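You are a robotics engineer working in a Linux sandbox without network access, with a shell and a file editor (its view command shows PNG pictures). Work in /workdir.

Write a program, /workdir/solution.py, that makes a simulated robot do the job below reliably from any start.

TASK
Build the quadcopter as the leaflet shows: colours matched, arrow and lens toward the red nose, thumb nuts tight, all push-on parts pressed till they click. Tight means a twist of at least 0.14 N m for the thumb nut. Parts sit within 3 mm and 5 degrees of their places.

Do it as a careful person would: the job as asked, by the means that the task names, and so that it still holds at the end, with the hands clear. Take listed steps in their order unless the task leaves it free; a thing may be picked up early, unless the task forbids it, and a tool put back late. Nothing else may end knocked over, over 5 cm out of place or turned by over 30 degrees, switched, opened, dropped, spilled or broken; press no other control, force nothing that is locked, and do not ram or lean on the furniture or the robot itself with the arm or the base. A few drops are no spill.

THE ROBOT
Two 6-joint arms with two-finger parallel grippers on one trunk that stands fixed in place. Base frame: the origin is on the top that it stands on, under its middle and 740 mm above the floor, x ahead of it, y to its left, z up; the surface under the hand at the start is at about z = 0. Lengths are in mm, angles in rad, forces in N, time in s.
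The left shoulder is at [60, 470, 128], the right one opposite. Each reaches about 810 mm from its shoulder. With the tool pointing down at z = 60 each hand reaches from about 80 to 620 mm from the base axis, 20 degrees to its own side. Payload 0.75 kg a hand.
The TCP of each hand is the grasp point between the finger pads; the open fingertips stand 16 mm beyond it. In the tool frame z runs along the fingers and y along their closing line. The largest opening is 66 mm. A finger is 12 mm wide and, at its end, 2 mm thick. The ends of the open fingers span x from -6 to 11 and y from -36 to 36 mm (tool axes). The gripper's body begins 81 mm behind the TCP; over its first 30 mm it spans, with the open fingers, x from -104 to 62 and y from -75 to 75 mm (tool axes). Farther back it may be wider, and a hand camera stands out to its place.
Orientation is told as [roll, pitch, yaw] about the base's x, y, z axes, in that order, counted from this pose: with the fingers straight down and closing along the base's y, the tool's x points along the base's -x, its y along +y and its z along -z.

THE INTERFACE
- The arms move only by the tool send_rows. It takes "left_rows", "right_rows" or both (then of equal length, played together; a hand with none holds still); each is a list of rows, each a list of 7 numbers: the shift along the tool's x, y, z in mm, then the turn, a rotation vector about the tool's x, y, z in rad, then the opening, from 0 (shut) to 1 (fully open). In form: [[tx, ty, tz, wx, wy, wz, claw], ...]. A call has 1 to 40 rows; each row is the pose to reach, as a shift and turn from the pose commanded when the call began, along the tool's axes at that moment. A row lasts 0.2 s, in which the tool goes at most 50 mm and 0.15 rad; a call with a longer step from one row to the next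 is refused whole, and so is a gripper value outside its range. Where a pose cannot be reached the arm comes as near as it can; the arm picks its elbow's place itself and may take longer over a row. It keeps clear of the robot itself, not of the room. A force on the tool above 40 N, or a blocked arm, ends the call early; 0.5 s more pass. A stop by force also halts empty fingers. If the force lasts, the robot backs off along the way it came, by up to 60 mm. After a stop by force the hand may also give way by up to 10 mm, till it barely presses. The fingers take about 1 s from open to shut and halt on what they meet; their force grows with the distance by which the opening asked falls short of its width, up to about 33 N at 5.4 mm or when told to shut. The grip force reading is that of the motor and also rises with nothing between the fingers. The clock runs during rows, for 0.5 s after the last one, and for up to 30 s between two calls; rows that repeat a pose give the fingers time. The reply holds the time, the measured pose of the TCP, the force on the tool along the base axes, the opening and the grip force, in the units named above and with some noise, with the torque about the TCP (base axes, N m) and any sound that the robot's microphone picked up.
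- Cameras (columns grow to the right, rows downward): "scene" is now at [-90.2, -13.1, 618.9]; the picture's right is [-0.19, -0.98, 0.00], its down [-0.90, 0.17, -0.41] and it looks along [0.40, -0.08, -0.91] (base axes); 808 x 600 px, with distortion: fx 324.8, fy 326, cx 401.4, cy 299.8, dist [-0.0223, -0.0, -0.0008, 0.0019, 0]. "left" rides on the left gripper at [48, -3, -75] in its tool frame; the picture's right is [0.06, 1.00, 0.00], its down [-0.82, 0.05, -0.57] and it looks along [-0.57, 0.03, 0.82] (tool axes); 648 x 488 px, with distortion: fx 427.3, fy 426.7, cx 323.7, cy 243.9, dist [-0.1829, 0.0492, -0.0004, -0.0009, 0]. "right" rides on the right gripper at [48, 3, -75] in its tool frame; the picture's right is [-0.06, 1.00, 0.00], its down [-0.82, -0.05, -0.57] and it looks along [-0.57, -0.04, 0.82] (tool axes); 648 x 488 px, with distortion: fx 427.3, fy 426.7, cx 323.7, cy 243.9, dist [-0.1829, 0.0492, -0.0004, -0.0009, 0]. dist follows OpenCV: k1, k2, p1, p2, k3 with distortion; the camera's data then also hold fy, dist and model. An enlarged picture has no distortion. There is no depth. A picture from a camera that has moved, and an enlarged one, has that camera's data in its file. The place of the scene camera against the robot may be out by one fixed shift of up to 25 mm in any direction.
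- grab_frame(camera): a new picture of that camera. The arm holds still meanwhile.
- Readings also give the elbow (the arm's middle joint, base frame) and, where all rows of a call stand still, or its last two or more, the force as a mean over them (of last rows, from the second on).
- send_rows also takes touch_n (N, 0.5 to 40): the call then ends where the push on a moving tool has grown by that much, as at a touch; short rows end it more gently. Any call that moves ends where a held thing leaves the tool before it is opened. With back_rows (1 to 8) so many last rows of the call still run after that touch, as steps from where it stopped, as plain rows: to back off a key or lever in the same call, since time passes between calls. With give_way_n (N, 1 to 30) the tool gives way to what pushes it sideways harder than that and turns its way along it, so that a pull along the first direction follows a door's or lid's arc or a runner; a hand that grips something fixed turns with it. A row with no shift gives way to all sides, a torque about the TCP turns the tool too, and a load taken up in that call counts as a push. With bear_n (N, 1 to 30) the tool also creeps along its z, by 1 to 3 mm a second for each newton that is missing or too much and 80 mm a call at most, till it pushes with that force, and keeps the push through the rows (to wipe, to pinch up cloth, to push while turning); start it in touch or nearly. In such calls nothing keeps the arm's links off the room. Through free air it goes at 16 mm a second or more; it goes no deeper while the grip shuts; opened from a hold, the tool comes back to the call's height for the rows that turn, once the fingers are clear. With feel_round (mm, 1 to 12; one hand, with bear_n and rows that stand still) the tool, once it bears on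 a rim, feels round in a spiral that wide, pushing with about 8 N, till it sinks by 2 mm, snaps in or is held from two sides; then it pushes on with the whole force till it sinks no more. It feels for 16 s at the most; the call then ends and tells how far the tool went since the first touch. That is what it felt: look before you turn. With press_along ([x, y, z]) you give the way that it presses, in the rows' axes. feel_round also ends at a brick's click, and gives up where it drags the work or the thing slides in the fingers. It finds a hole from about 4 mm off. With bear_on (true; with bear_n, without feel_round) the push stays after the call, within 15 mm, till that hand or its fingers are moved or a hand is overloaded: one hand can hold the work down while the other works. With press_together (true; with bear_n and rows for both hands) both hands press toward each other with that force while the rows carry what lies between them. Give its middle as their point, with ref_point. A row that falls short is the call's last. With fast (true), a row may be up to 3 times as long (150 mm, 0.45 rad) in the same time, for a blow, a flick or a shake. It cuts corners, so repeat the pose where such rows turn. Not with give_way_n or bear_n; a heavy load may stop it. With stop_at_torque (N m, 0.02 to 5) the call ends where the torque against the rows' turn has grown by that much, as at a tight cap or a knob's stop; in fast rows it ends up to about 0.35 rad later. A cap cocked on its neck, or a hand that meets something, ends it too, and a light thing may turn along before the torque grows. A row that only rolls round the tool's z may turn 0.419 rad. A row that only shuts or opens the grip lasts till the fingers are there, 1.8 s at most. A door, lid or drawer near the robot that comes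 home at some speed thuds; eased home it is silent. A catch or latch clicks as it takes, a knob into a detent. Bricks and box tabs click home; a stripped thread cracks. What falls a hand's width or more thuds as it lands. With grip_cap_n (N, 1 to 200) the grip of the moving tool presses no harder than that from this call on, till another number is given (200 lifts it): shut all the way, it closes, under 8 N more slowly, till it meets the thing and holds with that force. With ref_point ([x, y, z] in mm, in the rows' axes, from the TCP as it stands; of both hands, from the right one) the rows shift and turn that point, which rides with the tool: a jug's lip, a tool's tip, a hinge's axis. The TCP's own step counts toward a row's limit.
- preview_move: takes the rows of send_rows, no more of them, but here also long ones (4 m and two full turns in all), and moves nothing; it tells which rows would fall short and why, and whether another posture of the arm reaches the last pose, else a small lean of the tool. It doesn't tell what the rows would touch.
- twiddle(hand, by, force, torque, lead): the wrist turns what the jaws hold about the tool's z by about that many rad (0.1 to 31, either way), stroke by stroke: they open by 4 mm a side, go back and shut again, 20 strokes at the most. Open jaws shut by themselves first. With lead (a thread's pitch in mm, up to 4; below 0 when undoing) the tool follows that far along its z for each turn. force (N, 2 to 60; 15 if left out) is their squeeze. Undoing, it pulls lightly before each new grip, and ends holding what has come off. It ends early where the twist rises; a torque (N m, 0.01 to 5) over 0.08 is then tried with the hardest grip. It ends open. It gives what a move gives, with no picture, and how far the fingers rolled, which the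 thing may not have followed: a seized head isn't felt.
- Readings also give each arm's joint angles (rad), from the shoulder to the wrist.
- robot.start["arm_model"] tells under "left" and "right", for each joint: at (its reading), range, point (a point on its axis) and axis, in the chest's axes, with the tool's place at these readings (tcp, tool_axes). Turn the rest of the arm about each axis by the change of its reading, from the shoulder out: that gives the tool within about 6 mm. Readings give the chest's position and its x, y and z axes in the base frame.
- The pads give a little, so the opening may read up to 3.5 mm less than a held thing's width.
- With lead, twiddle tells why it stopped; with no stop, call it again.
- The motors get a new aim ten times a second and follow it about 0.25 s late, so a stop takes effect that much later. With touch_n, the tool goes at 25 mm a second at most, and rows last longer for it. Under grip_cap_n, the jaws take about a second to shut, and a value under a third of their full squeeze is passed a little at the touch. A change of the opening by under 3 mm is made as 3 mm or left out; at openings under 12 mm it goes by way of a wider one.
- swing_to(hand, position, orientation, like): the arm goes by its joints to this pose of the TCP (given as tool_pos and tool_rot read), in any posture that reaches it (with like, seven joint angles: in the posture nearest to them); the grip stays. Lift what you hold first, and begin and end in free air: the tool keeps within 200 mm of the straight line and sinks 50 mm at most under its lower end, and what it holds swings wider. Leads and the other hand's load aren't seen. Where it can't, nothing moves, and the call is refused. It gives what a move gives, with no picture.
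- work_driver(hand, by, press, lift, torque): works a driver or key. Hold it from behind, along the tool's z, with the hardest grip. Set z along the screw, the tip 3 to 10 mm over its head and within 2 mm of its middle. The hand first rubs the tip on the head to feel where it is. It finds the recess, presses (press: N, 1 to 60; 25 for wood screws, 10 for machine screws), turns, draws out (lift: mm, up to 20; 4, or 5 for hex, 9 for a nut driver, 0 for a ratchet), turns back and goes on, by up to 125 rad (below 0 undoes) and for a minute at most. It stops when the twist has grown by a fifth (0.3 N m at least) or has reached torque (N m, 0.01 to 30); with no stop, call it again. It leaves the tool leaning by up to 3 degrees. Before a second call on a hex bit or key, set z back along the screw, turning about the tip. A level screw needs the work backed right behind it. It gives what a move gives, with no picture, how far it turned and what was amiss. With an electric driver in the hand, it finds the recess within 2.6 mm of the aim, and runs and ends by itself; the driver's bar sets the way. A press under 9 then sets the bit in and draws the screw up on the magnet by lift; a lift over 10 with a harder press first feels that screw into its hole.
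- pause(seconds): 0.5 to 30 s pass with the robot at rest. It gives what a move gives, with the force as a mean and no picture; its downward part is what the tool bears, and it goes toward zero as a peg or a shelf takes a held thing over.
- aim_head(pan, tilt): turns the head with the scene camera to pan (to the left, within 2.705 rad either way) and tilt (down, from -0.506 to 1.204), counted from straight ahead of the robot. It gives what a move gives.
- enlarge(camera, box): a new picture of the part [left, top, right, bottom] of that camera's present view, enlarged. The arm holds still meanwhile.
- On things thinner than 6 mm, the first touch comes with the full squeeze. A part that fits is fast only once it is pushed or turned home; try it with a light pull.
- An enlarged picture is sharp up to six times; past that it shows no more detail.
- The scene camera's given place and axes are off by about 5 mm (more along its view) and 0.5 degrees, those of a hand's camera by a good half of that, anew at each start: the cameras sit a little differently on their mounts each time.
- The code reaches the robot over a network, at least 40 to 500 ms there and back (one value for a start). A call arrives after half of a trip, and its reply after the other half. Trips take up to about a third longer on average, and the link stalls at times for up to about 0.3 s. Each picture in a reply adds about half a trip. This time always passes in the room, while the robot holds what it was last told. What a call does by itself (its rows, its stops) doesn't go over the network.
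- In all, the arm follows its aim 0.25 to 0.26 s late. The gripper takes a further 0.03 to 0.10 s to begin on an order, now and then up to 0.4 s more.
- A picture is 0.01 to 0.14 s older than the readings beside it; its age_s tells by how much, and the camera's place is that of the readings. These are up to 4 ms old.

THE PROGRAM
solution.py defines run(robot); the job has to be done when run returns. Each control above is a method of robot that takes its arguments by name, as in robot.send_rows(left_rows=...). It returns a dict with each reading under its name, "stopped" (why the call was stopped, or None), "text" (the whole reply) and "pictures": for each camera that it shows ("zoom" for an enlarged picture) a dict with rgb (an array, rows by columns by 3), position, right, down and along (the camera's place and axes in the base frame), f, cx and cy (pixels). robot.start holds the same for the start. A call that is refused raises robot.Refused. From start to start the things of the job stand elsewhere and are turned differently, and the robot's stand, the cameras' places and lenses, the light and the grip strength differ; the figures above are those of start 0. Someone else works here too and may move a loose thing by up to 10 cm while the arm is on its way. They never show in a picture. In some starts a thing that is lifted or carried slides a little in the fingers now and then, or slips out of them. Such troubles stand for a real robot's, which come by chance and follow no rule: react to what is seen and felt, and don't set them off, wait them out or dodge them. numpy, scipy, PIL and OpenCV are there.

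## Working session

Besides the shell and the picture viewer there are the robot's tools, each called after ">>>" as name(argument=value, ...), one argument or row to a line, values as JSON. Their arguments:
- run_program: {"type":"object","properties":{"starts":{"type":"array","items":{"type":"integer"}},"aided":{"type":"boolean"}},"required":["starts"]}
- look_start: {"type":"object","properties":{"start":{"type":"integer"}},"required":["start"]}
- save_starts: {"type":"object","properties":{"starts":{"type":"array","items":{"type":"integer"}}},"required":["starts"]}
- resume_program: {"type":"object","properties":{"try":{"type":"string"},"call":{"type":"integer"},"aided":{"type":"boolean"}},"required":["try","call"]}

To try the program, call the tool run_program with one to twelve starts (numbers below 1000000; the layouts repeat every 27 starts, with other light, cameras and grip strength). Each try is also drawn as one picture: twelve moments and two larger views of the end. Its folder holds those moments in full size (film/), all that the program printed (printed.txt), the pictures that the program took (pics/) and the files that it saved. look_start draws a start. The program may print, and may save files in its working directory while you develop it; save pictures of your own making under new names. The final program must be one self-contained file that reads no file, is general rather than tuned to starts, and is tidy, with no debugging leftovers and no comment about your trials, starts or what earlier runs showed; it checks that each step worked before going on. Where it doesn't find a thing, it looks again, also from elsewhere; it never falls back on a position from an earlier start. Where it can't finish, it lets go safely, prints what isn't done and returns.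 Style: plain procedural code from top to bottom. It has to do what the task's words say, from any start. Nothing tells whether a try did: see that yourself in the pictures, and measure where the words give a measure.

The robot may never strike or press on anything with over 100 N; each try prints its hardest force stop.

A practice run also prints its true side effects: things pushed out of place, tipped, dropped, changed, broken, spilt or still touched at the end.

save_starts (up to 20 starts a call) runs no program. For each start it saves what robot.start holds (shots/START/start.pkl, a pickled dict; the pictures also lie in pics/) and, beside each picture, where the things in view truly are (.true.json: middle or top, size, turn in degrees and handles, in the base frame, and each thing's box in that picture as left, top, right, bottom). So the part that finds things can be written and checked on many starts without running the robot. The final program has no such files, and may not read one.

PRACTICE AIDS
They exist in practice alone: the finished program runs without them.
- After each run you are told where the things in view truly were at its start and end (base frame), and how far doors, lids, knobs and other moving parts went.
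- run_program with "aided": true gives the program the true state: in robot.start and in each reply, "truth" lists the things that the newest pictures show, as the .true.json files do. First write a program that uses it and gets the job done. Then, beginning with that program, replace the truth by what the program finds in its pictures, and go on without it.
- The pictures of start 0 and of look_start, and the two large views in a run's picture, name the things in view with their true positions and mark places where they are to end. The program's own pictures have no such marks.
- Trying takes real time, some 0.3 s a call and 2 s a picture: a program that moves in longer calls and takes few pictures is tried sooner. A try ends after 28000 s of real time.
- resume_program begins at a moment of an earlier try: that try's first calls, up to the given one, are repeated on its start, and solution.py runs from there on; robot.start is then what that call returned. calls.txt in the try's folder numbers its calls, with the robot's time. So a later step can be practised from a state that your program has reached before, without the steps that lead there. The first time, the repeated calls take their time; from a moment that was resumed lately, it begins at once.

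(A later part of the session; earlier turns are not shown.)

```bash
cd /workdir/dev; cat c_see.py d_kin.py x0.py
```

```text
# ---------------------------------------------------------------- seeing

def picture(raw):
    """A camera picture with its lens data."""
    rgb = raw["rgb"].astype(np.float32)
    return dict(rgb=rgb, f=raw["f"], fy=raw.get("fy", raw["f"]), cx=raw["cx"], cy=raw["cy"],
                dist=np.array(raw.get("dist", np.zeros(5)), float))


def to_pixels(pic, rays):
    """Pixel positions of rays given as (x / z, y / z) in the camera's frame."""
    x, y = rays[..., 0], rays[..., 1]
    k1, k2, p1, p2, _ = pic["dist"]
    r2 = x * x + y * y
    radial = 1 + r2 * (k1 + r2 * k2)
    return np.stack([pic["cx"] + pic["f"] * (x * radial + 2 * p1 * x * y + p2 * (r2 + 2 * x * x)),
                     pic["cy"] + pic["fy"] * (y * radial + 2 * p2 * x * y + p1 * (r2 + 2 * y * y))], -1)


def to_rays(pic, pixels):
    lens = np.array([[pic["f"], 0, pic["cx"]], [0, pic["fy"], pic["cy"]], [0, 0, 1]])
    return cv2.undistortPoints(np.array(pixels, float).reshape(-1, 1, 2), lens, pic["dist"]).reshape(-1, 2)


def in_frame(pic, pixels, margin):
    rows, cols = pic["rgb"].shape[:2]
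    return ((pixels > margin) & (pixels < (cols - 1 - margin, rows - 1 - margin))).all(-1)


def first_hits(things, rays):
    """Depth and running number of the first solid on each ray; things are (solids, pose in the camera)."""
    depth, which, number = np.full(len(rays), np.inf), np.full(len(rays), -1), 0
    rays = np.c_[rays, np.ones(len(rays))]
    square = (rays * rays).sum(1)
    for solids, pose in things:
        eye, ways = inv(pose)[:3, 3], rays @ pose[:3, :3]
        for s in solids:
            to_middle = s["middle"] - eye
            near = np.flatnonzero(to_middle @ to_middle - (ways @ to_middle) ** 2 / square < s["radius"] ** 2)
            if len(near):
                slope = ways[near] @ s["planes"][:, :3].T
                t = -(s["planes"][:, :3] @ eye + s["planes"][:, 3]) / np.where(slope == 0, 1e-12, slope)
                enter, leave = np.where(slope < 0, t, 0).max(1), np.where(slope < 0, np.inf, t).min(1)
                hit = (enter < leave) & (enter < depth[near])
                depth[near[hit]], which[near[hit]] = enter[hit], number
            number += 1
    return depth, which


def outline(pic, solids, pose, others=(), step=5.0):
    """Visible points on the solids' outlines, about step pixels apart; poses are in the camera's frame."""
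    eye = inv(pose)[:3, 3]
    edges = np.vstack([s["edges"] for s in solids])
    owner = np.repeat(np.arange(len(solids)), [len(s["edges"]) for s in solids])
    sight = edges[:, :3] - eye
    rim = ((sight * edges[:, 6:9]).sum(1) > 0) != ((sight * edges[:, 9:]).sum(1) > 0)
    a, b = apply(pose, edges[:, :3]), apply(pose, edges[:, 3:6])
    rim &= (a[:, 2] > 8) & (b[:, 2] > 8)
    edges, owner, a, b = edges[rim], owner[rim], a[rim], b[rim]
    along = b[:, :2] / b[:, 2:] - a[:, :2] / a[:, 2:]
    length = np.minimum(norm(along, axis=1) * pic["f"], 1500)
    ends = np.cumsum(length)
    marks = np.arange(step / 2, length.sum(), step)
    i = np.searchsorted(ends, marks)
    points = edges[i, 3:6] + (edges[i, :3] - edges[i, 3:6]) * ((ends[i] - marks) / length[i])[:, None]
    seen = apply(pose, points)
    rays, owner = seen[:, :2] / seen[:, 2:], owner[i]
    normals = unit(along[i, ::-1] * (1, -1))
    centres = apply(pose, [s["points"].mean(0) for s in solids])[owner]
    outward = (normals * (seen[:, 2:] * rays - centres[:, :2] + rays * (centres[:, 2:] - seen[:, 2:]))).sum(1)
    normals *= np.sign(outward)[:, None]
    keep = in_frame(pic, to_pixels(pic, rays), 4) & (norm(rays, axis=1) < 1.3)
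    points, rays, normals, owner, depth = points[keep], rays[keep], normals[keep], owner[keep], seen[keep, 2]
    things = [(solids, pose), *others]
    colours = np.array([s["colour"] for group, _ in things for s in group] + ["mat"])
    hit_depth, hit = first_hits(things, np.vstack([rays + normals * d / pic["f"] for d in (-0.7, 2.0)]))
    inner, outer = colours[hit].reshape(2, -1)
    keep = (hit[:len(rays)] == owner) & (inner != outer) & (hit_depth[len(rays):] > depth * (1 - 8 / pic["f"]) - 1)
    keep &= (inner != "vague") & (inner != "side") & (outer != "vague") & ~(np.isin(inner, DARK) & np.isin(outer, DARK))
    return dict(points=points[keep], rays=rays[keep], normals=normals[keep], owner=owner[keep],
                inner=inner[keep], outer=outer[keep])


def edge_candidates(pic, rim, reach):
    """Up to four likely edges across each outline point: their offsets in pixels and their merits."""
    offsets = np.arange(-reach - 4, reach + 5)
    line = rim["rays"][:, None] + rim["normals"][:, None] * offsets[:, None] / pic["f"]
    sideways = rim["normals"][:, None, ::-1] * (1, -1) / pic["f"]
    profile = 0
    for k in (-1.2, 0, 1.2):
        pixels = to_pixels(pic, line + k * sideways).astype(np.float32)
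        profile = profile + cv2.remap(pic["rgb"], pixels, None, cv2.INTER_CUBIC, borderMode=cv2.BORDER_REPLICATE) / 3
    slope = norm(gaussian_filter1d(profile, 0.9, axis=1, order=1), axis=2)
    inner, outer = np.ones((2, *slope.shape))
    for colour in set(rim["inner"]) & set(HUES):
        rows = rim["inner"] == colour
        like = likeness(profile[rows] * pic.get("gain", 1), colour)
        inner[rows] = 0.08 + 0.92 * like
        outer[rows] = 1 - 0.92 * like
    for colour in set(rim["outer"]) & set(HUES):
        rows = rim["outer"] == colour
        like = likeness(profile[rows] * pic.get("gain", 1), colour)
        outer[rows] *= 0.4 + 0.6 * like
        inner[rows] *= 1 - 0.6 * like * ~np.isin(rim["inner"][rows], ["steel"])[:, None]
    before, here, after = slope[:, 3:-5], slope[:, 4:-4], slope[:, 5:-3]
    merit = ((here >= before) & (here > after)) * here ** 2 / (here ** 2 + 6.0 ** 2)
    merit = merit * np.maximum(inner[:, 1:-7], inner[:, 2:-6]) * np.maximum(outer[:, 7:-1], outer[:, 6:-2])
    merit *= np.sqrt(here / np.maximum(cv2.dilate(here, np.ones((1, 9))), 1e-6))
    place = offsets[4:-4] + np.clip((after - before) / (2 * (2 * here - before - after) + 1e-6), -0.5, 0.5)
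    best = np.argsort(-merit, axis=1)[:, :4]
    return np.take_along_axis(place, best, 1), np.take_along_axis(merit, best, 1)


def fit(pics, camera, solids, pose, spread, others=(), reaches=(14, 6, 3), axes=None, prior=None):
    """Moves pose till the solids' outlines lie on the pictures' edges.

    spread tells how far (mm, rad, along axes) the pose may be from prior. Returns the pose, the share of
    the outline that was found, the number of outline points and the information matrix of the pictures.
    """
    prior = pose if prior is None else prior
    basis = np.kron(np.eye(2), np.eye(3) if axes is None else axes[:3, :3])
    stiffness = basis @ np.diag(1 / np.square(spread)) @ basis.T
    view = inv(camera)
    others = [(group, view @ place) for group, place in others]
    found, information = np.zeros(1), np.zeros((6, 6))
    for reach in reaches:
        columns = []
        for pic in pics:
            rim = outline(pic, solids, view @ pose, others, 7.0 if reach > 6 else 4.0)
            if len(rim["rays"]):
                columns.append((rim["points"], rim["rays"], rim["normals"], np.full(len(rim["rays"]), pic["f"]),
                                *edge_candidates(pic, rim, reach)))
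        if sum(len(c[0]) for c in columns) < 8:
            return pose, 0.0, 0, np.zeros((6, 6))
        points, rays, normals, focal, places, merits = (np.concatenate(c) for c in zip(*columns))
        for width in np.geomspace(reach * 0.7, max(reach * 0.2, 0.8), 5):
            seen = apply(view @ pose, points)
            now = seen[:, :2] / seen[:, 2:]
            scale = focal / seen[:, 2]
            misses = places - (((now - rays) * normals).sum(1) * focal)[:, None]
            weights = merits / (1 + misses ** 2 / (width ** 2 + (0.12 * scale[:, None]) ** 2)) ** 2
            best = weights.argmax(1)[:, None]
            miss, found = np.take_along_axis(misses, best, 1)[:, 0], np.take_along_axis(weights, best, 1)[:, 0]
            pull = (np.c_[normals, -(normals * now).sum(1)] * scale[:, None]) @ view[:3, :3]
            slopes = np.c_[pull, np.cross(points @ pose[:3, :3].T, pull)]
            weight = found / (0.16 + (0.08 * scale) ** 2 + 0.1 * width ** 2) * min(1, 60 / len(points))
            information = slopes.T * weight @ slopes
            pose = nudged(pose, np.linalg.solve(information + stiffness,
                                                slopes.T * weight @ miss + stiffness @ gap(pose, prior)))
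    return pose, float(np.mean(np.minimum(found * 2, 1))), len(found), information


# ---------------------------------------------------------------- the arms

SHOULDER = dict(left=np.array([60.0, 470.0, 128.0]), right=np.array([60.0, -470.0, 128.0]))
UPPER_ARM, FOREARM, WRIST_TO_TCP = np.array([59.55, 0.0, 300.0]), 300.0, 200.0
FINGERS_DOWN = np.diag([-1.0, 1.0, -1.0, 1.0])
JOINT_AXES = np.array([UP, (0, 1, 0), (0, 1, 0), UP, (0, 1, 0), UP])
JOINT_LOW = np.array([-3.05, -1.81, 0.04, -3.05, -1.83, -3.05])
JOINT_HIGH = np.array([3.05, 1.22, 3.10, 3.05, 2.19, 3.05])


def links(hand, joints):
    """The frames after each of the six joints, and then the tool's."""
    offsets = (SHOULDER[hand], (0, 0, 0), UPPER_ARM, FOREARM * UP, (0, 0, 0), (0, 0, 0))
    frames = [np.eye(4)]
    for offset, axis, angle in zip(offsets, JOINT_AXES, joints):
        frames.append(frames[-1] @ shift(offset) @ turn(axis * angle))
    return frames[1:] + [frames[-1] @ shift(0, 0, WRIST_TO_TCP)]


def jacobian(hand, joints):
    frames = links(hand, joints)
    axes = np.array([frame[:3, :3] @ axis for frame, axis in zip(frames, JOINT_AXES)])
    return np.c_[np.cross(axes, [frames[6][:3, 3] - frame[:3, 3] for frame in frames[:6]]), axes].T


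def joints_for(hand, tool):
    """The joint angles (elbow up) that put the tool there; the arm stretched out if it is too far."""
    x, y, z = tool[:3, 3] - WRIST_TO_TCP * tool[:3, 2] - SHOULDER[hand]
    upper, span = norm(UPPER_ARM), norm((x, y, z))
    bend = np.arccos(np.clip((span ** 2 - upper ** 2 - FOREARM ** 2) / (2 * upper * FOREARM), -1, 1))
    lean = np.arctan2(np.hypot(x, y), z) - np.arctan2(FOREARM * np.sin(bend), upper + FOREARM * np.cos(bend))
    waist, crank = np.arctan2(y, x), np.arctan2(UPPER_ARM[0], UPPER_ARM[2])
    w = (turn(0, 0, waist) @ turn(0, lean + bend, 0)).T @ tool
    return np.array([waist, lean - crank, bend + crank, np.arctan2(w[1, 2], w[0, 2]),
                     np.arccos(np.clip(w[2, 2], -1, 1)), np.arctan2(w[2, 1], -w[2, 0])])


import numpy as np, cv2, time, pickle
from scipy.spatial.transform import Rotation as Rot
R0=np.diag([-1.,1,-1])
ST={}
LOG=[]
def rv(v): return Rot.from_rotvec(v).as_matrix()
def lg(R): return Rot.from_matrix(R).as_rotvec()
def down(yaw,pitch=0,roll=0): return rv([0,0,yaw])@rv([0,pitch,0])@rv([roll,0,0])@R0
def pose(h):
    r=ST['r']
    return np.array(r[h+'_tool_pos'],float), Rot.from_euler('xyz',r[h+'_tool_rot']).as_matrix()@R0
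def init(robot):
    ST['r']=robot.start; ST['robot']=robot; ST['claw']={'left':1,'right':1}
    ST['cmd']={h:pose(h) for h in ('left','right')}
def goto(h,p,R,claw=None,v=35,w=.13,hold=0,**kw):
    p0,Rc=ST['cmd'][h]
    if claw is not None: ST['claw'][h]=claw
    d=Rc.T@(np.array(p,float)-p0); t=lg(Rc.T@R)
    n=int(max(1,np.ceil(max(np.linalg.norm(d)/v,np.linalg.norm(t)/w))))
    rows=[[*(d*k/n),*(t*k/n),ST['claw'][h]] for k in range(1,n+1)]
    rows+=[rows[-1]]*hold
    r=ST['robot'].send_rows(**{h+'_rows':[[float(x) for x in row] for row in rows]},**kw)
    ST['r']=r; ST['cmd'][h]=(np.array(p,float),R)
    if 'out of reach' in r['text']: print('short',h,p); ST['cmd'][h]=pose(h)
    if r['stopped']: print('stopped',r['stopped']); ST['cmd'][h]=pose(h)
    return r
def shot(h,tag,box=None):
    r=ST['robot'].grab_frame(camera=h) if box is None else ST['robot'].enlarge(camera=h,box=box)
    p=dict(list(r['pictures'].values())[0])
    LOG.append(dict(tag=tag,cam=h,pic=p,r={k:v for k,v in ST['r'].items() if k not in('pictures','truth')},cmd=dict(ST['cmd']),truth=r.get('truth')))
    return p
def save(): pickle.dump(LOG,open('log.pkl','wb'))
```

```bash
cd /workdir/dev; cat pm.py ini.py mont.py; cat e3.py
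```

```text
# parametric models for offline fitting
exec(open('/workdir/dev/a_geo.py').read()+open('/workdir/dev/b_solid.py').read()+open('/workdir/dev/c_colour.py').read()+open('/workdir/dev/c_see.py').read())
import pickle,json,os
from mont import mont
class P(dict):
    __getattr__=dict.__getitem__
def capsule(x0,x1,r,z0,z1,b=0):
    d=drum(r,z0,z1,x1,0,b); d=d[d[:,0]>=x1-1e-6]
    return np.vstack([d,block(x0,x1,-r,r,z0,z1,b)])
def m_body(p):
    S=[(slab([(p.sx,p.sy),(p.sy,p.sx),(-p.sx,p.sy),(-p.sy,p.sx)],p.z0,p.h),'black'),(slab([(p.n0,p.nw),(p.n1,p.nw),(p.n2,.01)],p.nz0,p.nz1),'red')]
    for k in range(4):
        T=turn(0,0,PI/4+k*PI/2)
        S.append((apply(T,capsule(20,p.lx,p.lr,p.z0,p.h,.5)),'black'))
        for s in (-1,1): S.append((apply(T,block(p.r0,p.r1,*sorted((s*p.ri,s*p.ro)),p.h,p.rh,.6)),('purple','orange')[k%2]))
        S.append((apply(T,lathe([(p.sr,p.h),(p.sr,p.sh-1),(p.sr-.8,p.sh)],p.R)),'steel'))
    return S
def m_arm(p):
    # origin: the hole, on the bar's underside
    return [(block(-p.e,p.L,-p.w,p.w,0,p.h,.5),'orange'),(drum(p.pr,0,p.h,p.L,0,.5),'orange'),(drum(p.fr,-p.fh,0,p.L,0,.5),'orange'),
      (drum(p.br,p.h,p.m0,p.L),'vague'),(drum(p.mr,p.m0,p.m1,p.L,0,p.mb),'black'),(lathe([(p.sr,p.m1),(p.sr,p.sh-p.sc),(p.sr-p.sc*.6,p.sh)],p.L),'steel'),
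      (drum(p.hr,p.h,p.h+.02),'hole'),(block(p.w0,p.L-11,-2.6,2.6,p.h,p.h+1.2),'vague')]
def m_deck(p):
    S=[]
    for z0,z1,c in ((p.h-.05,p.h,'grey'),(0,p.h-.05,'side')):
        S+=[(slab([(p.x1,p.w-p.c),(p.x1-p.c*.3,p.w-p.c*.3),(p.x1-p.c,p.w),(p.x0+p.c,p.w),(p.x0+p.c*.3,p.w-p.c*.3),(p.x0,p.w-p.c)],z0,z1),c),(apply(turn(0,0,PI),capsule(50,p.tx,p.tr,z0,z1)),c),(block(-22,22,-p.w2,p.w2,z0,z1),c)]
        for k in range(4): S.append((apply(turn(0,0,PI/4+k*PI/2),capsule(20,p.lx,p.lr,z0,z1)),c))
    for k in range(4): S.append((apply(turn(0,0,PI/4+k*PI/2),drum(p.hr,p.h,p.h+.02,p.R)),'hole'))
    S.append((lathe([(p.pr,p.h),(p.pr,p.ph-1.5),(p.pr-1,p.ph)],-p.px),'yellow'))
    for x,a,b,h in ((p.fx,p.fa,p.fa,p.fh),(p.cx,p.ca,p.ca,p.ch),(-p.bx,p.ba,p.bb,p.bh)):
        S.append((block(x-a,x+a,-b,b,p.h,h-.05),'wall')); S.append((block(x-a,x+a,-b,b,h-.05,h),'top'))
    return S
def m_fc(p):
    return [(block(-p.a,p.a,-p.a,p.a,0,p.z0,.8),'black'),(block(-p.b,p.b,-p.b,p.b,p.z0,p.z1,.4),'green'),
      (slab([(p.t1,.01),(p.t0,p.tw)],p.z1,p.z1+.1),'white'),(slab([(p.s0,p.sw),(p.t0,p.sw)],p.z1,p.z1+.1),'white')]
def rsq(a,c,z): return [(sx*u,sy*v,z) for sx in(-1,1) for sy in(-1,1) for u,v in ((a,a-c),(a-c*.3,a-c*.3),(a-c,a))]
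def m_canopy(p): return [(np.array(rsq(p.a,p.c,0)+rsq(p.a1,p.c1,p.z1)+rsq(p.a2,p.c1,p.z2)+rsq(p.a3,p.c1,p.z3)),'yellow')]
def m_bat(p): return [(block(-p.a,p.a,-p.b,p.b,0,p.h,p.c),'blue')]
def m_cam(p): return [(block(-p.a,p.a,-p.b,p.b,0,p.h,p.c),'red'),(apply(shift(0,0,p.lz)@turn(0,PI/2,0),lathe([(p.lr,p.a),(p.lr,p.lx-1.5),(p.lr-1.5,p.lx)])),'black')]
def m_ant(p): return [(drum(p.r0,0,p.z0,0,0,.5),'black'),(drum(p.r1,p.z0,p.z1,0,0,p.c1),'black'),(drum(p.r2,p.z1,p.z2),'black'),(drum(p.r3,p.z2,p.z3,0,0,p.c3),'black')]
def m_nut(p): return [(drum(7,0,3),'side'),(drum(p.r,3,p.h),'side'),(drum(p.rt,p.h,p.h+.02),'top'),(drum(p.hr,p.h+.02,p.h+.04),'hole')]
def m_prop(p,sg=1,col='orange'):
    S=[(lathe([(p.r,0),(p.r,p.z1),(p.r*p.k1,p.z1+(p.h-p.z1)*.5),(p.r*p.k2,p.z1+(p.h-p.z1)*.87),(.5,p.h)]),col)]
    b=np.array([(x,s*w*np.cos(p.tw)+t*.5*np.sin(p.tw)*-sg,p.bz+sg*s*w*np.sin(p.tw)+t*.5*np.cos(p.tw)) for x,w in ((6,p.w0),(14,p.w1),(27,p.w2),(41,p.w3),(p.L,p.w4)) for s in(-1,1) for t in(-1,1)])
    return S+[(b,col),(b*(-1,-1,1),col)]
INIT=dict(
body=P(sx=30,sy=14,z0=3,h=8,n0=30.5,n1=62,n2=82,nw=12.8,nz0=3.5,nz1=7.5,lx=48,lr=13.9,r0=33,r1=55,ri=9.5,ro=12.5,rh=12,sr=2.5,sh=29,R=48),
arm=P(e=10,L=62,w=9,h=9,pr=14,fr=5,fh=8,br=11,m0=14,m1=28,mr=13,mb=1,sr=2.5,sh=36,sc=2,hr=3,w0=20),
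deck=P(x1=60,x0=-74,w=22,w2=28,c=6,h=4,tx=85,tr=10,lx=48,lr=10,hr=3.2,R=48,pr=2.5,ph=12,px=85,fx=0,fa=17.8,fh=8,cx=47,ca=12.8,ch=8,bx=47,ba=22.8,bb=17.8,bh=14),
fc=P(a=14.5,b=15,z0=9,z1=12.5,t1=11,t0=1.5,tw=8,s0=-8,sw=3),
canopy=P(a=21,c=2,a1=20.5,c1=4,z1=17,a2=17,z2=21,a3=10,z3=24),
bat=P(a=20,b=15,h=26,c=2),cam=P(a=10,b=10,h=22,c=1,lz=13,lr=6.5,lx=19),
ant=P(r0=8,z0=9,r1=8,z1=15,c1=1.2,r2=2.5,z2=35,r3=7,z3=46,c3=1.5),nut=P(r=9.6,rt=9.5,h=13,hr=2.8),
prop=P(r=7,z1=11,k1=.85,k2=.45,h=18,tw=.35,bz=8,w0=2.5,w1=5.5,w2=7.5,w3=5.5,w4=1.5,L=50))
FN=dict(body=m_body,arm=m_arm,deck=m_deck,fc=m_fc,canopy=m_canopy,bat=m_bat,cam=m_cam,ant=m_ant,nut=m_nut,prop=m_prop)
def build(S): return [solid(a,c) for a,c in S]
def camT(p):
    T=np.eye(4); R=np.array([p['right'],p['down'],p['along']]).T; u,_,v=np.linalg.svd(R); T[:3,:3]=u@v; T[:3,3]=p['position']; return T
def toolT(r,h):
    T=np.eye(4); T[:3,:3]=Rotation.from_euler('xyz',r[h+'_tool_rot']).as_matrix()@np.diag([-1.,1,-1]); T[:3,3]=r[h+'_tool_pos']; return T
def fingers(op):
    out=[]
    for s in (-1,1):
        pts=np.array([(x,s*(op/2+y),z) for x,y,z in FING])
        out.append(solid(pts,'finger'))
    return out
FING=[(9.25,-.06,15.75),(9.25,1.49,15.75),(-.78,-.06,15.75),(-.78,1.49,15.75),(19.5,5.7,-40.8),(19.5,29.7,-40.8),(-28.7,7.75,-60.8),(-28.7,60,-60.8)]
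def draw(pic,solids,T,others=(),scale=1,img=None):
    I=np.ascontiguousarray(np.clip(pic['rgb'],0,255).astype(np.uint8)[:,:,::-1]) if img is None else img
    if scale!=1 and img is None: I=cv2.resize(I,None,fx=scale,fy=scale,interpolation=cv2.INTER_CUBIC)
    r=outline(pic,solids,T,others,3)
    for q in (to_pixels(pic,r['rays'])+.5)*scale-.5: cv2.circle(I,(int(round(q[0]*4)),int(round(q[1]*4))),3,(255,255,0),-1,cv2.LINE_AA,2)
    return I
from pm import *
L1=pickle.load(open('../runs/006_start5/log.pkl','rb')); L2=pickle.load(open('../runs/008_start5/log.pkl','rb'))
TR=L1[0]['truth']; import json
TR=json.load(open('../shots/5/pics/000_scene.true.json'))['things']
KIND={0:'body',1:'arm',2:'arm',3:'arm',4:'arm',5:'deck',6:'fc',7:'canopy',8:'bat',9:'cam',10:'ant',11:'prop',12:'prop',13:'prop',14:'prop',15:'nut'}
def truepose(t,k):
    c=t['centre']; T=shift(c[0],c[1],0)@turn(0,0,np.radians(t['yaw']))
    if k=='body': return T@turn(0,0,-PI/2)@shift(-17.5,0,0)
    if k=='deck': return T@turn(0,0,-PI/2)@shift(13,0,0)
    if k=='arm': return T@shift(-31,0,1)@turn(0,-np.radians(5.5),0)
    if k=='cam': return T@turn(0,0,-PI/2)@shift(-4.5,0,0)
    if k=='ant': return T@shift(0,0,8)@turn(0,PI/2,0)@shift(0,0,-23)
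    if k in('fc','bat'): return T@turn(0,0,-PI/2)
    return T
def model(i,p):
    k=KIND[i]
    if k=='prop': return m_prop(p,*((1,'orange') if i in(11,13) else (-1,'purple')))
    S=FN[k](p)
    if i in (2,4): S=[(a,'purple' if c=='orange' else c) for a,c in S]
    return S
V=[]
D5=pickle.load(open('../shots/5/start.pkl','rb')); MOUNT={}
for h in HANDS:
    a=picture(D5['pictures'][h]); a['gain']=white_balance(a['rgb']); N=inv(camT(D5['pictures'][h]))@toolT(D5,h)
    T,q,n,_=fit([a],np.eye(4),[dict(s,colour='black') for s in fingers(66)],N,[3,3,3,.004,.004,.004],(),(40,25,14,6,3)); MOUNT[h]=inv(T)
for L in (L1,L2):
    for j,e in enumerate(L):
        if e['tag'][-1]=='z':
            i=e['tag'][0]; h=e['cam']
            a,b=picture(L[j-1]['pic']),picture(e['pic']); a['gain']=b['gain']=white_balance(a['rgb'])
            V.append(dict(i=i,pics=[a,b],C=toolT(e['r'],h)@MOUNT[h],F=[(fingers(66),toolT(e['r'],h))],tag=e['tag'],T=truepose(TR[i],KIND[i])))
for run,names in (('004',{'body':0,'deck':5}),('005',{'z%02d'%i:i for i in (1,3,6,7,8,9,10,11,14,15)})):
    for n,(nm,i) in enumerate(names.items()):
        j=n+6 if run=='004' else n+1
        raw=json.load(open(f'../runs/{run}_start5/pics/{j:03d}_zoom.json')); raw['rgb']=cv2.imread(f'../runs/{run}_start5/pics/{j:03d}_zoom.png')[:,:,::-1]
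        b=picture(raw); b['gain']=white_balance(b['rgb'])
        V.append(dict(i=i,pics=[b,b],C=camT(raw),F=[],tag=(i,'scene'),T=truepose(TR[i],KIND[i])))
def coarse(pic,C,S,T,F,rng):
    # shift search on colour maps
    r=outline(pic,S,inv(C)@T,(),8)
    k=np.isin(r['inner'],list(HUES))|(r['inner']=='hole')
    sc=4 if pic['f']>500 else 2
    small=cv2.resize(pic['rgb']*pic['gain'],None,fx=1/sc,fy=1/sc,interpolation=cv2.INTER_AREA)
    n=int(rng*pic['f']/ (inv(C)@T)[2,3]/sc); tot=np.zeros((2*n+1,2*n+1))
    for c in set(r['inner'][k]):
        M=likeness(small,c) if c in HUES else 3*likeness(small,'black')
        M=np.pad(cv2.GaussianBlur(M,(0,0),1),n+8)
        m=r['inner']==c
        for d,sg in ((-2*sc,1),(2*sc,-1)):
            for x,y in np.round(to_pixels(pic,r['rays'][m]+r['normals'][m]*d/pic['f'])/sc).astype(int)+8: tot+=sg*M[y:y+2*n+1,x:x+2*n+1]
    y,x=np.unravel_index(tot.argmax(),tot.shape)
    z=(inv(C)@T)[2,3]
    return nudged(T,np.r_[C[:3,:3]@np.array([(x-n)*sc/pic['f']*z,(y-n)*sc/pic['f']*z,0]),0,0,0])
if __name__=='__main__':
    ims=[];seen=set()
    for v in V:
        k=KIND[v['i']]; S=build(model(v['i'],INIT[k]))
        v['T']=coarse(v['pics'][0],v['C'],S,v['T'],v['F'],28)
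        v['T'],q,n,_=fit(v['pics'][:1],v['C'],S,v['T'],[10,10,10,.04,.04,.1],v['F'],(14,8))
        v['T'],q,n,_=fit(v['pics'][1:],v['C'],S,v['T'],[10,10,10,.04,.04,.1],v['F'],(20,10,6))
        v['q']=q
        if k not in seen:
            seen.add(k); ims.append(draw(v['pics'][1],S,inv(v['C'])@v['T'],[(a,inv(v['C'])@b) for a,b in v['F']]))
    print([(v['i'],round(v['q'],2)) for v in V])
    pickle.dump([v['T'] for v in V],open('poses.pkl','wb'))
    mont(ims,cols=4,w=450)
import cv2,numpy as np,pickle
def mont(ims,cols=3,w=540,out='/tmp/m.png',labels=None):
    h=int(w*ims[0].shape[0]/ims[0].shape[1])
    I=[cv2.resize(i,(w,h),interpolation=cv2.INTER_AREA) for i in ims]
    if labels:
        for i,l in zip(I,labels): cv2.putText(i,str(l),(4,16),0,.5,(0,0,0),3); cv2.putText(i,str(l),(4,16),0,.5,(255,255,255),1)
    while len(I)%cols: I.append(I[0]*0)
    cv2.imwrite(out,np.vstack([np.hstack(I[i:i+cols]) for i in range(0,len(I),cols)]))
def bgr(e): return np.ascontiguousarray(e['pic']['rgb'][:,:,::-1])
def run(robot):
    init(robot)
    out=[]
    def T4(p): T=shift(p[0]); T[:3,:3]=p[1]; return T
    for h,p,y in (('right',[230,0,110],.9),('right',[330,-330,90],0),('left',[230,0,110],-.9)):
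        if h=='left': goto('right',[330,-400,200],down(0))
        goto(h,p,down(y),hold=2)
        q0=joints_for(h,T4(ST['cmd'][h]))
        seq=list(np.arange(0,.03,.003))+list(np.arange(.03,-.03,-.003))+list(np.arange(-.03,0.001,.003))+[.03,0,-.03,0,.03,.03,.03,.031,.032,.033,.034]
        for s in seq:
            q=q0+s*np.array([1,1,-1,1,1,1]); T=links(h,q)[6]
            r=goto(h,T[:3,3],T[:3,:3])
            out.append((h,q,joints_for(h,T4(pose(h))),r[h+'_wrist_force'],r[h+'_ft_torque']))
    pickle.dump(out,open('fr.pkl','wb'))
```

```bash
cd /workdir/dev; python -c "
import pickle
p,_=pickle.load(open('ba.pkl','rb')) if False else (None,None)
" ; python - <<'E'
import sys; sys.path.insert(0,'.')
from pm import *
import __main__
p,_=pickle.load(open('ba.pkl','rb'))
for k,v in p.items(): print(k,{a:round(float(b),2) for a,b in v.items()})
E
cat fr.py rep.py; cat ../shots/5/pics/000_scene.true.json | head -c 5000
```

```text
body {'sx': 29.79, 'sy': 14.0, 'z0': 2.74, 'h': 8.0, 'n0': 30.45, 'n1': 61.88, 'n2': 81.74, 'nw': 12.83, 'nz0': 3.48, 'nz1': 7.37, 'lx': 47.87, 'lr': 13.8, 'r0': 33.06, 'r1': 55.01, 'ri': 9.41, 'ro': 12.44, 'rh': 12.02, 'sr': 2.5, 'sh': 28.67, 'R': 48.0}
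arm {'e': 10.04, 'L': 62.0, 'w': 9.06, 'h': 9.07, 'pr': 14.24, 'fr': 4.95, 'fh': 7.93, 'br': 11.0, 'm0': 13.07, 'm1': 28.17, 'mr': 12.95, 'mb': 1.06, 'sr': 2.52, 'sh': 36.23, 'sc': 1.72, 'hr': 3.08, 'w0': 20.0}
deck {'x1': 59.98, 'x0': -74.18, 'w': 21.94, 'w2': 27.89, 'c': 6.24, 'h': 4.0, 'tx': 84.8, 'tr': 9.84, 'lx': 47.76, 'lr': 9.82, 'hr': 3.18, 'R': 48.0, 'pr': 2.42, 'ph': 12.1, 'px': 84.84, 'fx': 0.11, 'fa': 17.85, 'fh': 8.02, 'cx': 46.65, 'ca': 12.79, 'ch': 7.61, 'bx': 47.97, 'ba': 23.19, 'bb': 17.93, 'bh': 14.17}
fc {'a': 15.01, 'b': 15.0, 'z0': 8.73, 'z1': 13.23, 't1': 12.07, 't0': 2.0, 'tw': 8.19, 's0': -8.07, 'sw': 3.05}
canopy {'a': 21.0, 'c': 2.96, 'a1': 21.1, 'c1': 3.24, 'z1': 15.71, 'a2': 17.83, 'z2': 20.95, 'a3': 10.26, 'z3': 24.21}
bat {'a': 20.0, 'b': 14.8, 'h': 25.88, 'c': 1.89}
cam {'a': 9.97, 'b': 9.99, 'h': 22.0, 'c': 1.22, 'lz': 13.97, 'lr': 6.39, 'lx': 19.1}
ant {'r0': 8.01, 'z0': 8.88, 'r1': 7.93, 'z1': 15.87, 'c1': 1.18, 'r2': 2.12, 'z2': 36.28, 'r3': 6.84, 'z3': 46.0, 'c3': 1.11}
nut {'r': 9.6, 'rt': 9.5, 'h': 13.0, 'hr': 2.84}
prop {'r': 7.44, 'z1': 10.85, 'k1': 0.93, 'k2': 0.64, 'h': 17.76, 'tw': 0.36, 'bz': 5.58, 'w0': 1.85, 'w1': 6.44, 'w2': 7.91, 'w3': 6.24, 'w4': 2.51, 'L': 50.0}
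exec(open('a_geo.py').read()+open('d_kin.py').read())
import pickle,sys
np.set_printoptions(precision=1,suppress=True,linewidth=170,floatmode='fixed')
O=pickle.load(open('../runs/009_start5/fr.pkl','rb')); n=len(O)//3
for k in range(0,n):
    if k%2 and k<40: continue
    row=[]
    for b in range(3):
        h,q,m,F,T=O[b*n+k]; row.append(' '.join('%5.1f'%x for x in (q-m)*1000))
    h,q,m,F,T=O[k]
    tau=jacobian(h,m).T@np.r_[np.array(F)/1000,T]
    print('%4.0f'%((O[k][1][0]-O[0][1][0])*1000),*row,' '.join('%5.2f'%x for x in tau),sep=' | ')
from ini import *
np.set_printoptions(precision=2,suppress=True,linewidth=170)
Pm,Ts=pickle.load(open('ba.pkl','rb'))
print({h:inv(MOUNT[h])[:3,3] for h in HANDS})
out=[]
for i in (0,5):
    S=build(model(i,P(Pm[KIND[i]]))); T0=truepose(TR[i],KIND[i])
    for e in L2:
        if e['tag'][:2]==('rep',i):
            h=e['cam']; a=picture(e['pic']); a['gain']=white_balance(a['rgb']); tool=toolT(e['r'],h); 
            if e['tag'][2]==0: N=inv(camT(e['pic']))@tool
            tool=camT(e['pic'])@N
            C=tool@MOUNT[h]; F=[(fingers(66),tool)]
            T=coarse(a,C,S,T0,F,28)
            T,q,n,I=fit([a],C,S,T,[20,20,20,.1,.1,.1],F,(14,8,4,3,3))
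            true=T0@inv(T)@tool; g=gap(tool,true); cm=shift(e['cmd'][h][0]); cm[:3,:3]=e['cmd'][h][1]
            g2=gap(cm,tool)
            out.append((h,e['r'][h+'_joint angles'],g))
            if e['tag'][2]%40<6 or e['tag'][2]>=10 and e['tag'][2]%10<6: print(h,e['tag'][2],f'{q:.2f}',g[:3],np.degrees(g[3:]),'cmd',cm[:3,3].round(1),'track',g2[:3],np.degrees(g2[3:]).round(1))
    print(np.sqrt(np.diag(inv(I)))*[1,1,1,57,57,57])
{"time_s": 0.0, "things": [{"name": "drone body", "centre": [237.0, -91.0, 15.0], "size": [95.0, 130.0, 29.0], "yaw": 45.0, "tilt": 0, "foot_top_z": [0.0, 29.0], "box": [388, 319, 453, 380]}, {"name": "motor arm", "centre": [141.0, 107.0, 19.0], "size": [86.0, 28.0, 44.0], "yaw": 118.0, "tilt": 6, "foot_top_z": [-8.0, 45.0], "box": [295, 387, 345, 422]}, {"name": "motor arm", "centre": [105.0, 271.0, 19.0], "size": [86.0, 28.0, 44.0], "yaw": 51.0, "tilt": 6, "foot_top_z": [-8.0, 45.0], "box": [194, 415, 245, 457]}, {"name": "motor arm", "centre": [210.0, 221.0, 19.0], "size": [86.0, 28.0, 44.0], "yaw": 93.0, "tilt": 6, "foot_top_z": [-8.0, 45.0], "box": [228, 363, 282, 385]}, {"name": "motor arm", "centre": [328.0, 345.0, 19.0], "size": [86.0, 28.0, 44.0], "yaw": 123.0, "tilt": 6, "foot_top_z": [-8.0, 45.0], "box": [172, 310, 222, 340]}, {"name": "top deck", "centre": [396.0, 145.0, 7.0], "size": [87.0, 155.0, 14.0], "yaw": 137.0, "tilt": 0, "foot_top_z": [0.0, 14.0], "box": [270, 264, 332, 309]}, {"name": "flight controller", "centre": [400.0, -2.0, 7.0], "size": [30.0, 30.0, 13.0], "yaw": -59.0, "tilt": 0, "foot_top_z": [0.0, 13.0], "box": [362, 270, 382, 289]}, {"name": "canopy", "centre": [307.0, -502.0, 12.0], "size": [42.0, 42.0, 24.0], "yaw": 0.0, "tilt": 0, "foot_top_z": [0.0, 24.0], "box": [598, 279, 629, 301]}, {"name": "battery pack",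 "centre": [243.0, -403.0, 13.0], "size": [30.0, 40.0, 26.0], "yaw": 128.0, "tilt": 0, "foot_top_z": [0.0, 26.0], "box": [567, 307, 597, 334]}, {"name": "drone camera", "centre": [178.0, -398.0, 11.0], "size": [20.0, 29.0, 22.0], "yaw": -6.0, "tilt": 0, "foot_top_z": [0.0, 22.0], "box": [581, 343, 602, 358]}, {"name": "antenna", "centre": [211.0, 80.0, 8.0], "size": [16.0, 16.0, 46.0], "yaw": 128.0, "tilt": 92, "foot_top_z": [-1.0, 17.0], "box": [323, 354, 348, 376]}, {"name": "propeller", "centre": [429.0, -238.0, 9.0], "size": [100.0, 15.0, 18.0], "yaw": -31.0, "tilt": 0, "foot_top_z": [0.0, 18.0], "box": [468, 243, 484, 275]}, {"name": "propeller", "centre": [496.0, -340.0, 9.0], "size": [100.0, 15.0, 18.0], "yaw": 105.0, "tilt": 0, "foot_top_z": [0.0, 18.0], "box": [493, 227, 531, 240]}, {"name": "propeller", "centre": [215.0, -317.0, 9.0], "size": [100.0, 15.0, 18.0], "yaw": 31.0, "tilt": 0, "foot_top_z": [0.0, 18.0], "box": [522, 321, 566, 359]}, {"name": "propeller", "centre": [397.0, -128.0, 9.0], "size": [100.0, 15.0, 18.0], "yaw": -151.0, "tilt": 0, "foot_top_z": [0.0, 18.0], "box": [416, 260, 446, 290]}, {"name": "thumb nut", "centre": [335.0, -232.0, 7.0], "size": [20.0, 19.0, 13.0], "yaw": -135.0, "tilt": 0, "foot_top_z": [0.0, 13.0], "box": [480, 287, 490, 297]}]}
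```

View /workdir/start0/pics/000_scene.png

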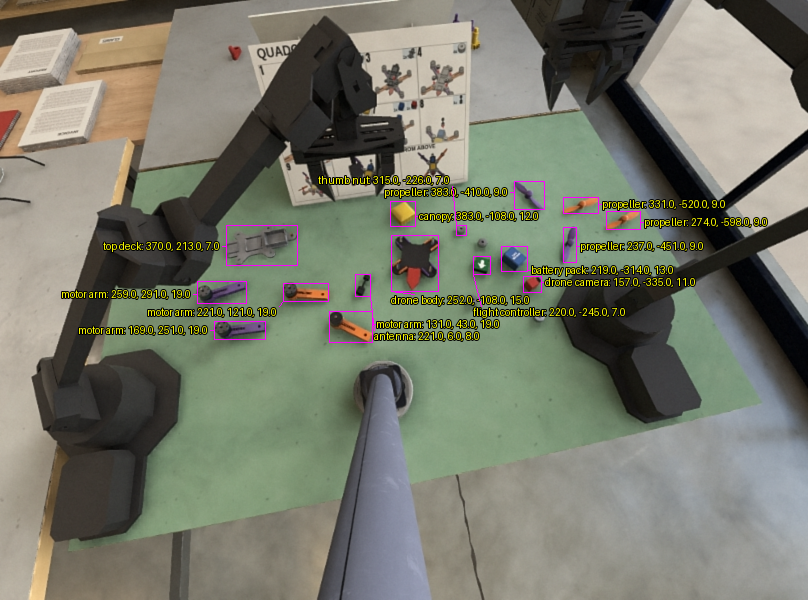

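```bash
cd /workdir/dev; sed -i 's/    if k%2 and k<40: continue/    pass/' fr.py; python fr.py; sed -n 1,12p ../runs/009_start5/calls.txt | cut -c1-250
```

```text
   0 |   1.9   0.5  -6.3   9.3  -1.5  -2.5 |  -4.3  -6.0   2.7   2.3  -7.9  -3.4 |   0.8   6.0 -20.6 -13.7   4.7   8.0 | -0.22  0.95  3.20  0.01  2.09  0.01
   3 |   3.8  -3.1   1.2  13.8  -7.1  -0.8 |  -2.1  -2.4  -1.0   3.3  -3.9  -0.2 |   2.9   1.6 -14.0 -12.1  -0.1   2.2 | -0.08  0.94  3.51 -0.08  2.34 -0.02
   6 |   3.1  -2.1   1.8  16.1  -7.7  -1.3 |   0.0   0.6  -4.7   5.3   0.3   2.4 |   3.1   2.3 -13.7 -10.4  -0.5   1.5 | -0.21 -0.91 -0.08 -0.19  0.49 -0.03
   9 |   0.2   0.8  -1.4  19.0  -4.5  -4.2 |   0.9   3.1  -5.0   7.6  -2.1  -5.4 |   5.5   1.9 -13.2 -17.0  -0.7   3.4 | -0.08 -0.49  0.89 -0.13  1.15 -0.00
  12 |   3.3   2.4  -3.2  11.1  -1.7  -0.5 |   0.6   6.9  -7.3   2.4   1.1  -6.0 |   3.8   2.5 -15.5 -13.5   2.2   4.6 |  0.05 -0.12  1.08 -0.06  1.07 -0.02
  15 |   3.4  -2.3  -1.5  13.9  -5.3  -1.3 |  -0.2   9.7  -7.8   6.5   3.5  -3.3 |   4.7  -2.9 -10.6 -15.0  -0.0   7.0 | -0.28  1.19  3.57 -0.19  2.25 -0.04
  18 |   0.6  -0.4  -3.3  16.8  -2.4  -4.1 |   2.7   7.4  -5.5   3.7  -0.9   0.3 |   3.5  -1.9 -11.9 -11.8   2.4   5.7 | -0.50  0.80  2.89 -0.30  1.97 -0.04
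  21 |   3.4   0.7  -6.1   9.5   0.8  -0.9 |   0.1   9.5  -5.3   6.6  -0.2  -0.3 |   4.3  -6.1  -4.6 -11.8  -4.9   6.6 | -0.10  0.79  3.32 -0.15  2.30 -0.01
  24 |   2.5  -4.8   2.5  13.7  -7.3  -3.1 |   0.7   6.8  -5.4   8.9   2.6  -1.4 |   2.0  -3.0  -7.3  -9.3  -1.2   6.4 | -0.11  1.34  3.73 -0.16  2.34 -0.03
  27 |   1.8  -2.7   0.7  16.6  -4.6  -3.7 |   2.3   3.6  -1.0   5.0  -2.5   0.3 |   4.6  -1.4  -7.9 -15.3  -0.9   8.1 |  0.05  1.27  3.63 -0.08  2.31 -0.01
  30 |  -1.3  -1.0  -1.8  11.8  -1.0  -4.8 |  -0.6   6.0  -3.2   7.8   0.5  -1.5 |   3.5   0.3  -9.7 -12.3   2.3  10.1 |  0.20  0.31  2.47 -0.02  1.94  0.01
  27 |  -4.9  -4.1   1.0   8.8  -3.7  -7.5 |  -3.7   2.5   0.3   4.8  -2.6  -4.6 |   0.3  -2.8  -6.4 -15.3  -0.8   6.9 |  0.01 -0.71 -0.07  0.08  0.44 -0.02
  24 |  -5.7  -7.3   5.1   7.7  -8.3  -8.5 |  -1.9  -0.4   3.9   2.0  -6.4  -0.9 |  -1.3  -4.4  -6.3 -18.3  -2.5   4.4 |  0.26  0.59  1.79  0.17  1.16  0.01
  21 |  -4.3 -10.0   7.9   4.3 -10.2  -7.0 |  -4.4  -3.5   7.1  -0.9  -7.3  -3.5 |   0.2  -7.2  -3.8 -19.2   1.6   4.8 |  0.00  0.70  2.04  0.11  1.32  0.01
  18 |  -4.1 -13.3   3.3  10.4  -4.5  -5.9 |  -2.9  -6.2   9.7  -3.7 -10.3  -2.0 |  -0.6 -12.1   0.9 -22.2  -1.1   3.1 | -0.28 -0.66 -2.31  0.04 -1.50  0.04
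  15 |  -5.0 -15.3   4.1   9.1  -4.6  -7.0 |  -1.0  -9.4   4.4  -0.4  -1.1   1.1 |  -3.6 -14.3   1.8 -14.9  -1.8  -0.4 |  0.15 -0.23 -0.74  0.20 -0.35  0.04
  12 |  -3.8 -19.2   6.4   5.6  -8.1  -5.7 |  -3.5 -12.1   7.1  -3.4  -4.1   0.7 |  -1.9 -16.4   2.9 -17.8  -3.8   0.3 |  0.03 -0.91 -2.49  0.15 -1.48  0.06
   9 |  -5.2 -21.2   7.8  12.6  -9.6  -6.5 |  -5.1 -14.3   6.2   0.7  -2.8  -3.2 |  -1.4 -20.9   4.7 -20.1  -6.1  -1.3 |  0.13 -0.87 -1.88  0.13 -1.03 -0.00
   6 |  -4.3 -23.7   1.9  10.1  -3.2  -3.8 |  -4.6 -15.5   7.9  -2.2  -6.3  -2.7 |  -0.5 -23.7   2.7 -19.1  -3.3   1.2 |  0.24 -0.47 -3.35  0.18 -2.42  0.03
   3 |  -3.7 -26.3   4.5   7.2  -6.2  -3.2 |  -3.4 -16.5  10.8   1.6  -8.7  -2.7 |  -1.5 -25.0  -1.0 -20.2  -0.7  -2.0 |  0.30  0.56 -1.78  0.13 -1.74 -0.00
   0 |  -4.9 -29.7   8.6  10.7  -9.9  -4.4 |   0.9 -16.1  13.2  -2.2 -11.9   2.0 |  -1.7 -27.5   1.7 -17.7  -4.2  -2.0 |  0.45  0.59 -1.45  0.24 -1.48 -0.01
  -3 |  -5.2 -32.3  11.6   6.8 -13.0  -5.5 |  -2.4 -16.0  13.8   1.4 -12.9  -1.4 |   0.5 -29.6   3.9 -19.0  -5.8  -1.1 |  0.10  0.14 -2.02  0.13 -1.75  0.01
  -6 |  -6.1 -33.6  10.3   8.1  -7.4  -7.2 |   0.8 -14.2  11.3  -3.5  -9.8   2.6 |  -1.7 -30.8   1.2 -13.8  -3.3   1.4 |  0.12 -0.44 -4.20  0.16 -3.16  0.06
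  -9 |  -4.3 -35.2  13.1   5.5 -10.5  -6.5 |  -1.6 -16.2  11.6  -0.9 -10.3  -3.4 |  -0.6 -33.2   4.2 -16.7  -6.9   1.6 |  0.26 -0.10 -3.61  0.15 -2.92 -0.00
 -12 |  -4.9 -30.8   9.5   6.7  -8.3  -6.9 |  -3.9 -16.6  11.3  -3.9 -12.5  -4.7 |  -0.9 -31.6  -0.3 -18.1   0.8   1.1 |  0.29 -0.02 -3.84  0.17 -3.05  0.03
 -15 |  -2.3 -33.5   9.9   2.5  -9.6  -3.1 |  -4.6 -12.6   5.3   2.3  -4.1  -0.9 |  -1.2 -33.6   0.8 -21.1  -1.2   0.8 |  0.12  0.15 -3.32  0.19 -2.84  0.10
 -18 |  -3.7 -30.3   5.2   3.7  -4.9  -5.4 |  -4.4 -16.0   8.4   2.4  -5.8  -4.3 |  -3.0 -29.9  -2.9 -16.1   0.6  -0.4 |  0.22  0.12 -3.93  0.17 -3.17  0.03
 -21 |  -6.3 -32.9   9.0   7.8 -10.3  -7.2 |  -6.1 -18.6  11.3  -0.7  -9.1  -3.9 |  -2.0 -32.5   0.5 -19.1  -3.2  -1.4 |  0.39  1.61 -0.15  0.30 -1.15  0.04
 -24 |  -6.0 -31.5   7.6   9.2  -6.1  -5.9 |  -2.1 -15.6  11.2  -2.3  -9.9   1.4 |  -3.4 -32.3   2.2 -15.1  -3.4  -1.9 |  0.44 -0.51 -4.22  0.17 -3.11  0.01
 -27 |  -3.9 -33.3  10.8   6.2 -10.4  -3.8 |  -4.8 -17.8  13.2  -0.2 -12.6  -1.8 |  -0.5 -34.8   6.0 -18.0  -7.7   0.9 | -0.02 -0.08 -3.60  0.04 -2.92 -0.01
 -30 |  -5.6 -31.7   9.4   5.3  -6.9  -6.0 |  -1.8 -14.7  11.5  -3.4 -10.1   3.3 |  -2.0 -29.5   0.3 -20.4  -0.6  -2.8 |  0.31 -0.43 -3.81  0.18 -2.82  0.04
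 -27 |  -2.3 -28.4   6.3   8.3  -4.0  -2.8 |   1.2 -11.5   7.1   0.1  -5.0   5.0 |   1.0 -25.8  -4.8 -17.4   3.9   0.3 |  0.23  0.05 -2.52  0.03 -2.13 -0.00
 -24 |   0.3 -24.4   2.3  11.6  -0.1  -0.2 |   3.5  -8.5   4.1   3.1  -2.1   6.2 |   2.0 -22.8  -7.1 -15.0  -3.6   1.4 |  0.23  0.50 -1.37  0.05 -1.45 -0.03
 -21 |   2.1 -22.4   9.1  10.5 -12.1   2.8 |   2.2  -4.9   0.2   3.9  -3.5  -2.9 |   2.9 -19.9  -9.9 -12.1  -0.7   2.3 | -0.28  1.94  2.77 -0.15  1.16 -0.01
 -18 |   1.6 -18.3   4.6  14.1  -6.8   2.1 |   2.0  -2.2  -2.2   4.8  -0.1  -1.1 |   3.2 -15.6 -12.8 -12.6   1.7   3.3 | -0.23  0.71  0.28 -0.20 -0.13 -0.04
 -15 |   2.4 -14.8   1.6  13.3  -6.4   1.7 |   0.2   0.3  -0.8   6.8  -2.9  -2.3 |   3.8 -13.7 -13.0 -13.8   2.5   6.6 | -0.47  1.06  2.38 -0.22  1.28 -0.00
 -12 |   1.4 -12.0   0.9  16.6  -4.6   0.6 |   0.2   3.5  -3.5   5.8  -0.8  -1.3 |   1.7 -10.8 -15.8 -10.9   5.4   4.5 | -0.07  1.34  2.44 -0.09  1.25 -0.01
  -9 |   2.1  -9.8  -0.7  14.1  -2.7   2.3 |   1.1   3.3  -4.7   5.3   1.8  -0.7 |   4.4  -6.8 -10.9 -14.0   1.7   6.3 |  0.06  0.45  0.48 -0.09  0.26 -0.03
  -6 |   2.2  -6.1   0.7  14.9  -5.1   1.9 |  -1.4   4.7  -7.5   7.3   4.2  -4.8 |   3.5  -3.5 -14.1 -11.0   4.6   9.4 | -0.34  1.10  3.40 -0.19  2.14 -0.03
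  -3 |   1.8  -5.4   2.3  15.3  -5.8   2.0 |   1.2   3.3  -3.1   4.1  -1.9  -0.2 |   2.6  -4.0 -10.2 -10.8  -3.1   8.8 |  0.31  0.88  3.02  0.07  2.00 -0.01
   0 |   0.7  -1.2  -2.8  14.4  -0.8  -0.6 |   0.5   3.2  -4.9   6.1   1.1  -0.3 |   2.1  -1.5 -13.4 -10.1   0.9   8.7 | -0.11 -0.10  0.17 -0.17  0.25 -0.05
  30 |  -2.2   0.9 -10.5  14.1   2.8   1.1 |   1.3   8.5 -10.0   6.0   7.8   3.3 |  -1.1  -1.3 -14.2 -10.5   1.9   5.2 |  0.40  0.87  3.46  0.02  2.34 -0.03
   0 |  -2.5 -30.5  10.2   8.3 -14.2  -8.6 |  -5.4 -20.5  12.3   0.6 -10.2  -5.6 |  -0.8 -33.0  15.5 -18.6 -12.8  -2.2 |  0.21 -0.37 -3.75  0.17 -2.81  0.00
 -30 |  -0.3 -28.0   8.6   6.1 -14.1  -4.7 |  -2.7 -14.7   8.0  -1.7  -4.1  -6.7 |   0.9 -39.1  16.7 -20.2 -13.5   1.2 | -0.07  0.11 -3.62  0.02 -2.91 -0.00
   0 |  -3.9   2.0 -13.2  16.6   0.5  -0.5 |   7.9   6.3  -9.5   2.6   5.4   8.7 |   1.7  -9.7   5.5 -11.4  -9.2   8.4 |  0.27  1.11  3.55 -0.01  2.24 -0.03
  30 |  -0.2   7.2 -20.5  11.9   9.4  -0.6 |   4.6   8.8 -10.3   7.8   2.5   2.7 |  -0.5 -12.8   8.9 -10.9  -7.9   7.4 | -0.10  0.89  3.50 -0.19  2.33 -0.02
  30 |  -0.3   5.1 -17.0  11.2   6.2  -0.6 |   4.4   8.5  -9.7   7.8   2.1   2.6 |  -0.7 -14.4  11.3 -11.9  -9.0   7.3 |  0.28  1.26  3.75 -0.00  2.38 -0.01
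  30 |  -0.3   4.7 -16.4  11.2   5.9  -0.6 |   4.3   8.3  -9.0   7.8   1.7   2.5 |  -0.6 -14.7  12.0 -11.9  -9.3   7.3 | -0.14  0.80  3.16 -0.17  2.12 -0.04
  31 |   0.6   2.7 -13.5  12.1   6.1  -1.7 |   4.7   7.4  -8.9   8.8   3.5   2.8 |   0.4 -13.7  11.0 -10.9  -8.3   8.3 | -0.21  1.38  3.82 -0.18  2.39  0.01
  32 |   1.5  -3.8  -2.2  13.2  -3.1  -1.0 |   1.6   7.4  -6.9   9.7   2.5  -0.2 |   1.4 -12.8   9.7  -9.9  -7.0   9.4 | -0.43  1.00  3.62 -0.34  2.43 -0.01
  33 |   2.5  -4.4   0.4  13.6  -6.1   1.1 |   2.1   3.7  -2.9   5.6  -4.5  -1.5 |   2.7 -10.9   3.5  -8.9  -1.6   8.9 | -0.40  0.84  3.20 -0.29  2.15 -0.03
  34 |   2.6  -4.0   0.5  14.5  -5.5   1.2 |   2.8   3.2   0.5   6.6  -6.4  -0.9 |   2.5 -11.0   3.7  -7.4  -2.5   8.6 | -0.36  0.15  1.67 -0.21  1.24 -0.00
1 3.5 s send_rows
2 4.5 s send_rows
3 5.5 s send_rows
4 6.4 s send_rows
5 7.4 s send_rows
6 8.4 s send_rows
7 9.4 s send_rows
8 10.4 s send_rows
9 11.4 s send_rows
10 12.4 s send_rows
11 13.4 s send_rows
12 14.6 s send_rows
```

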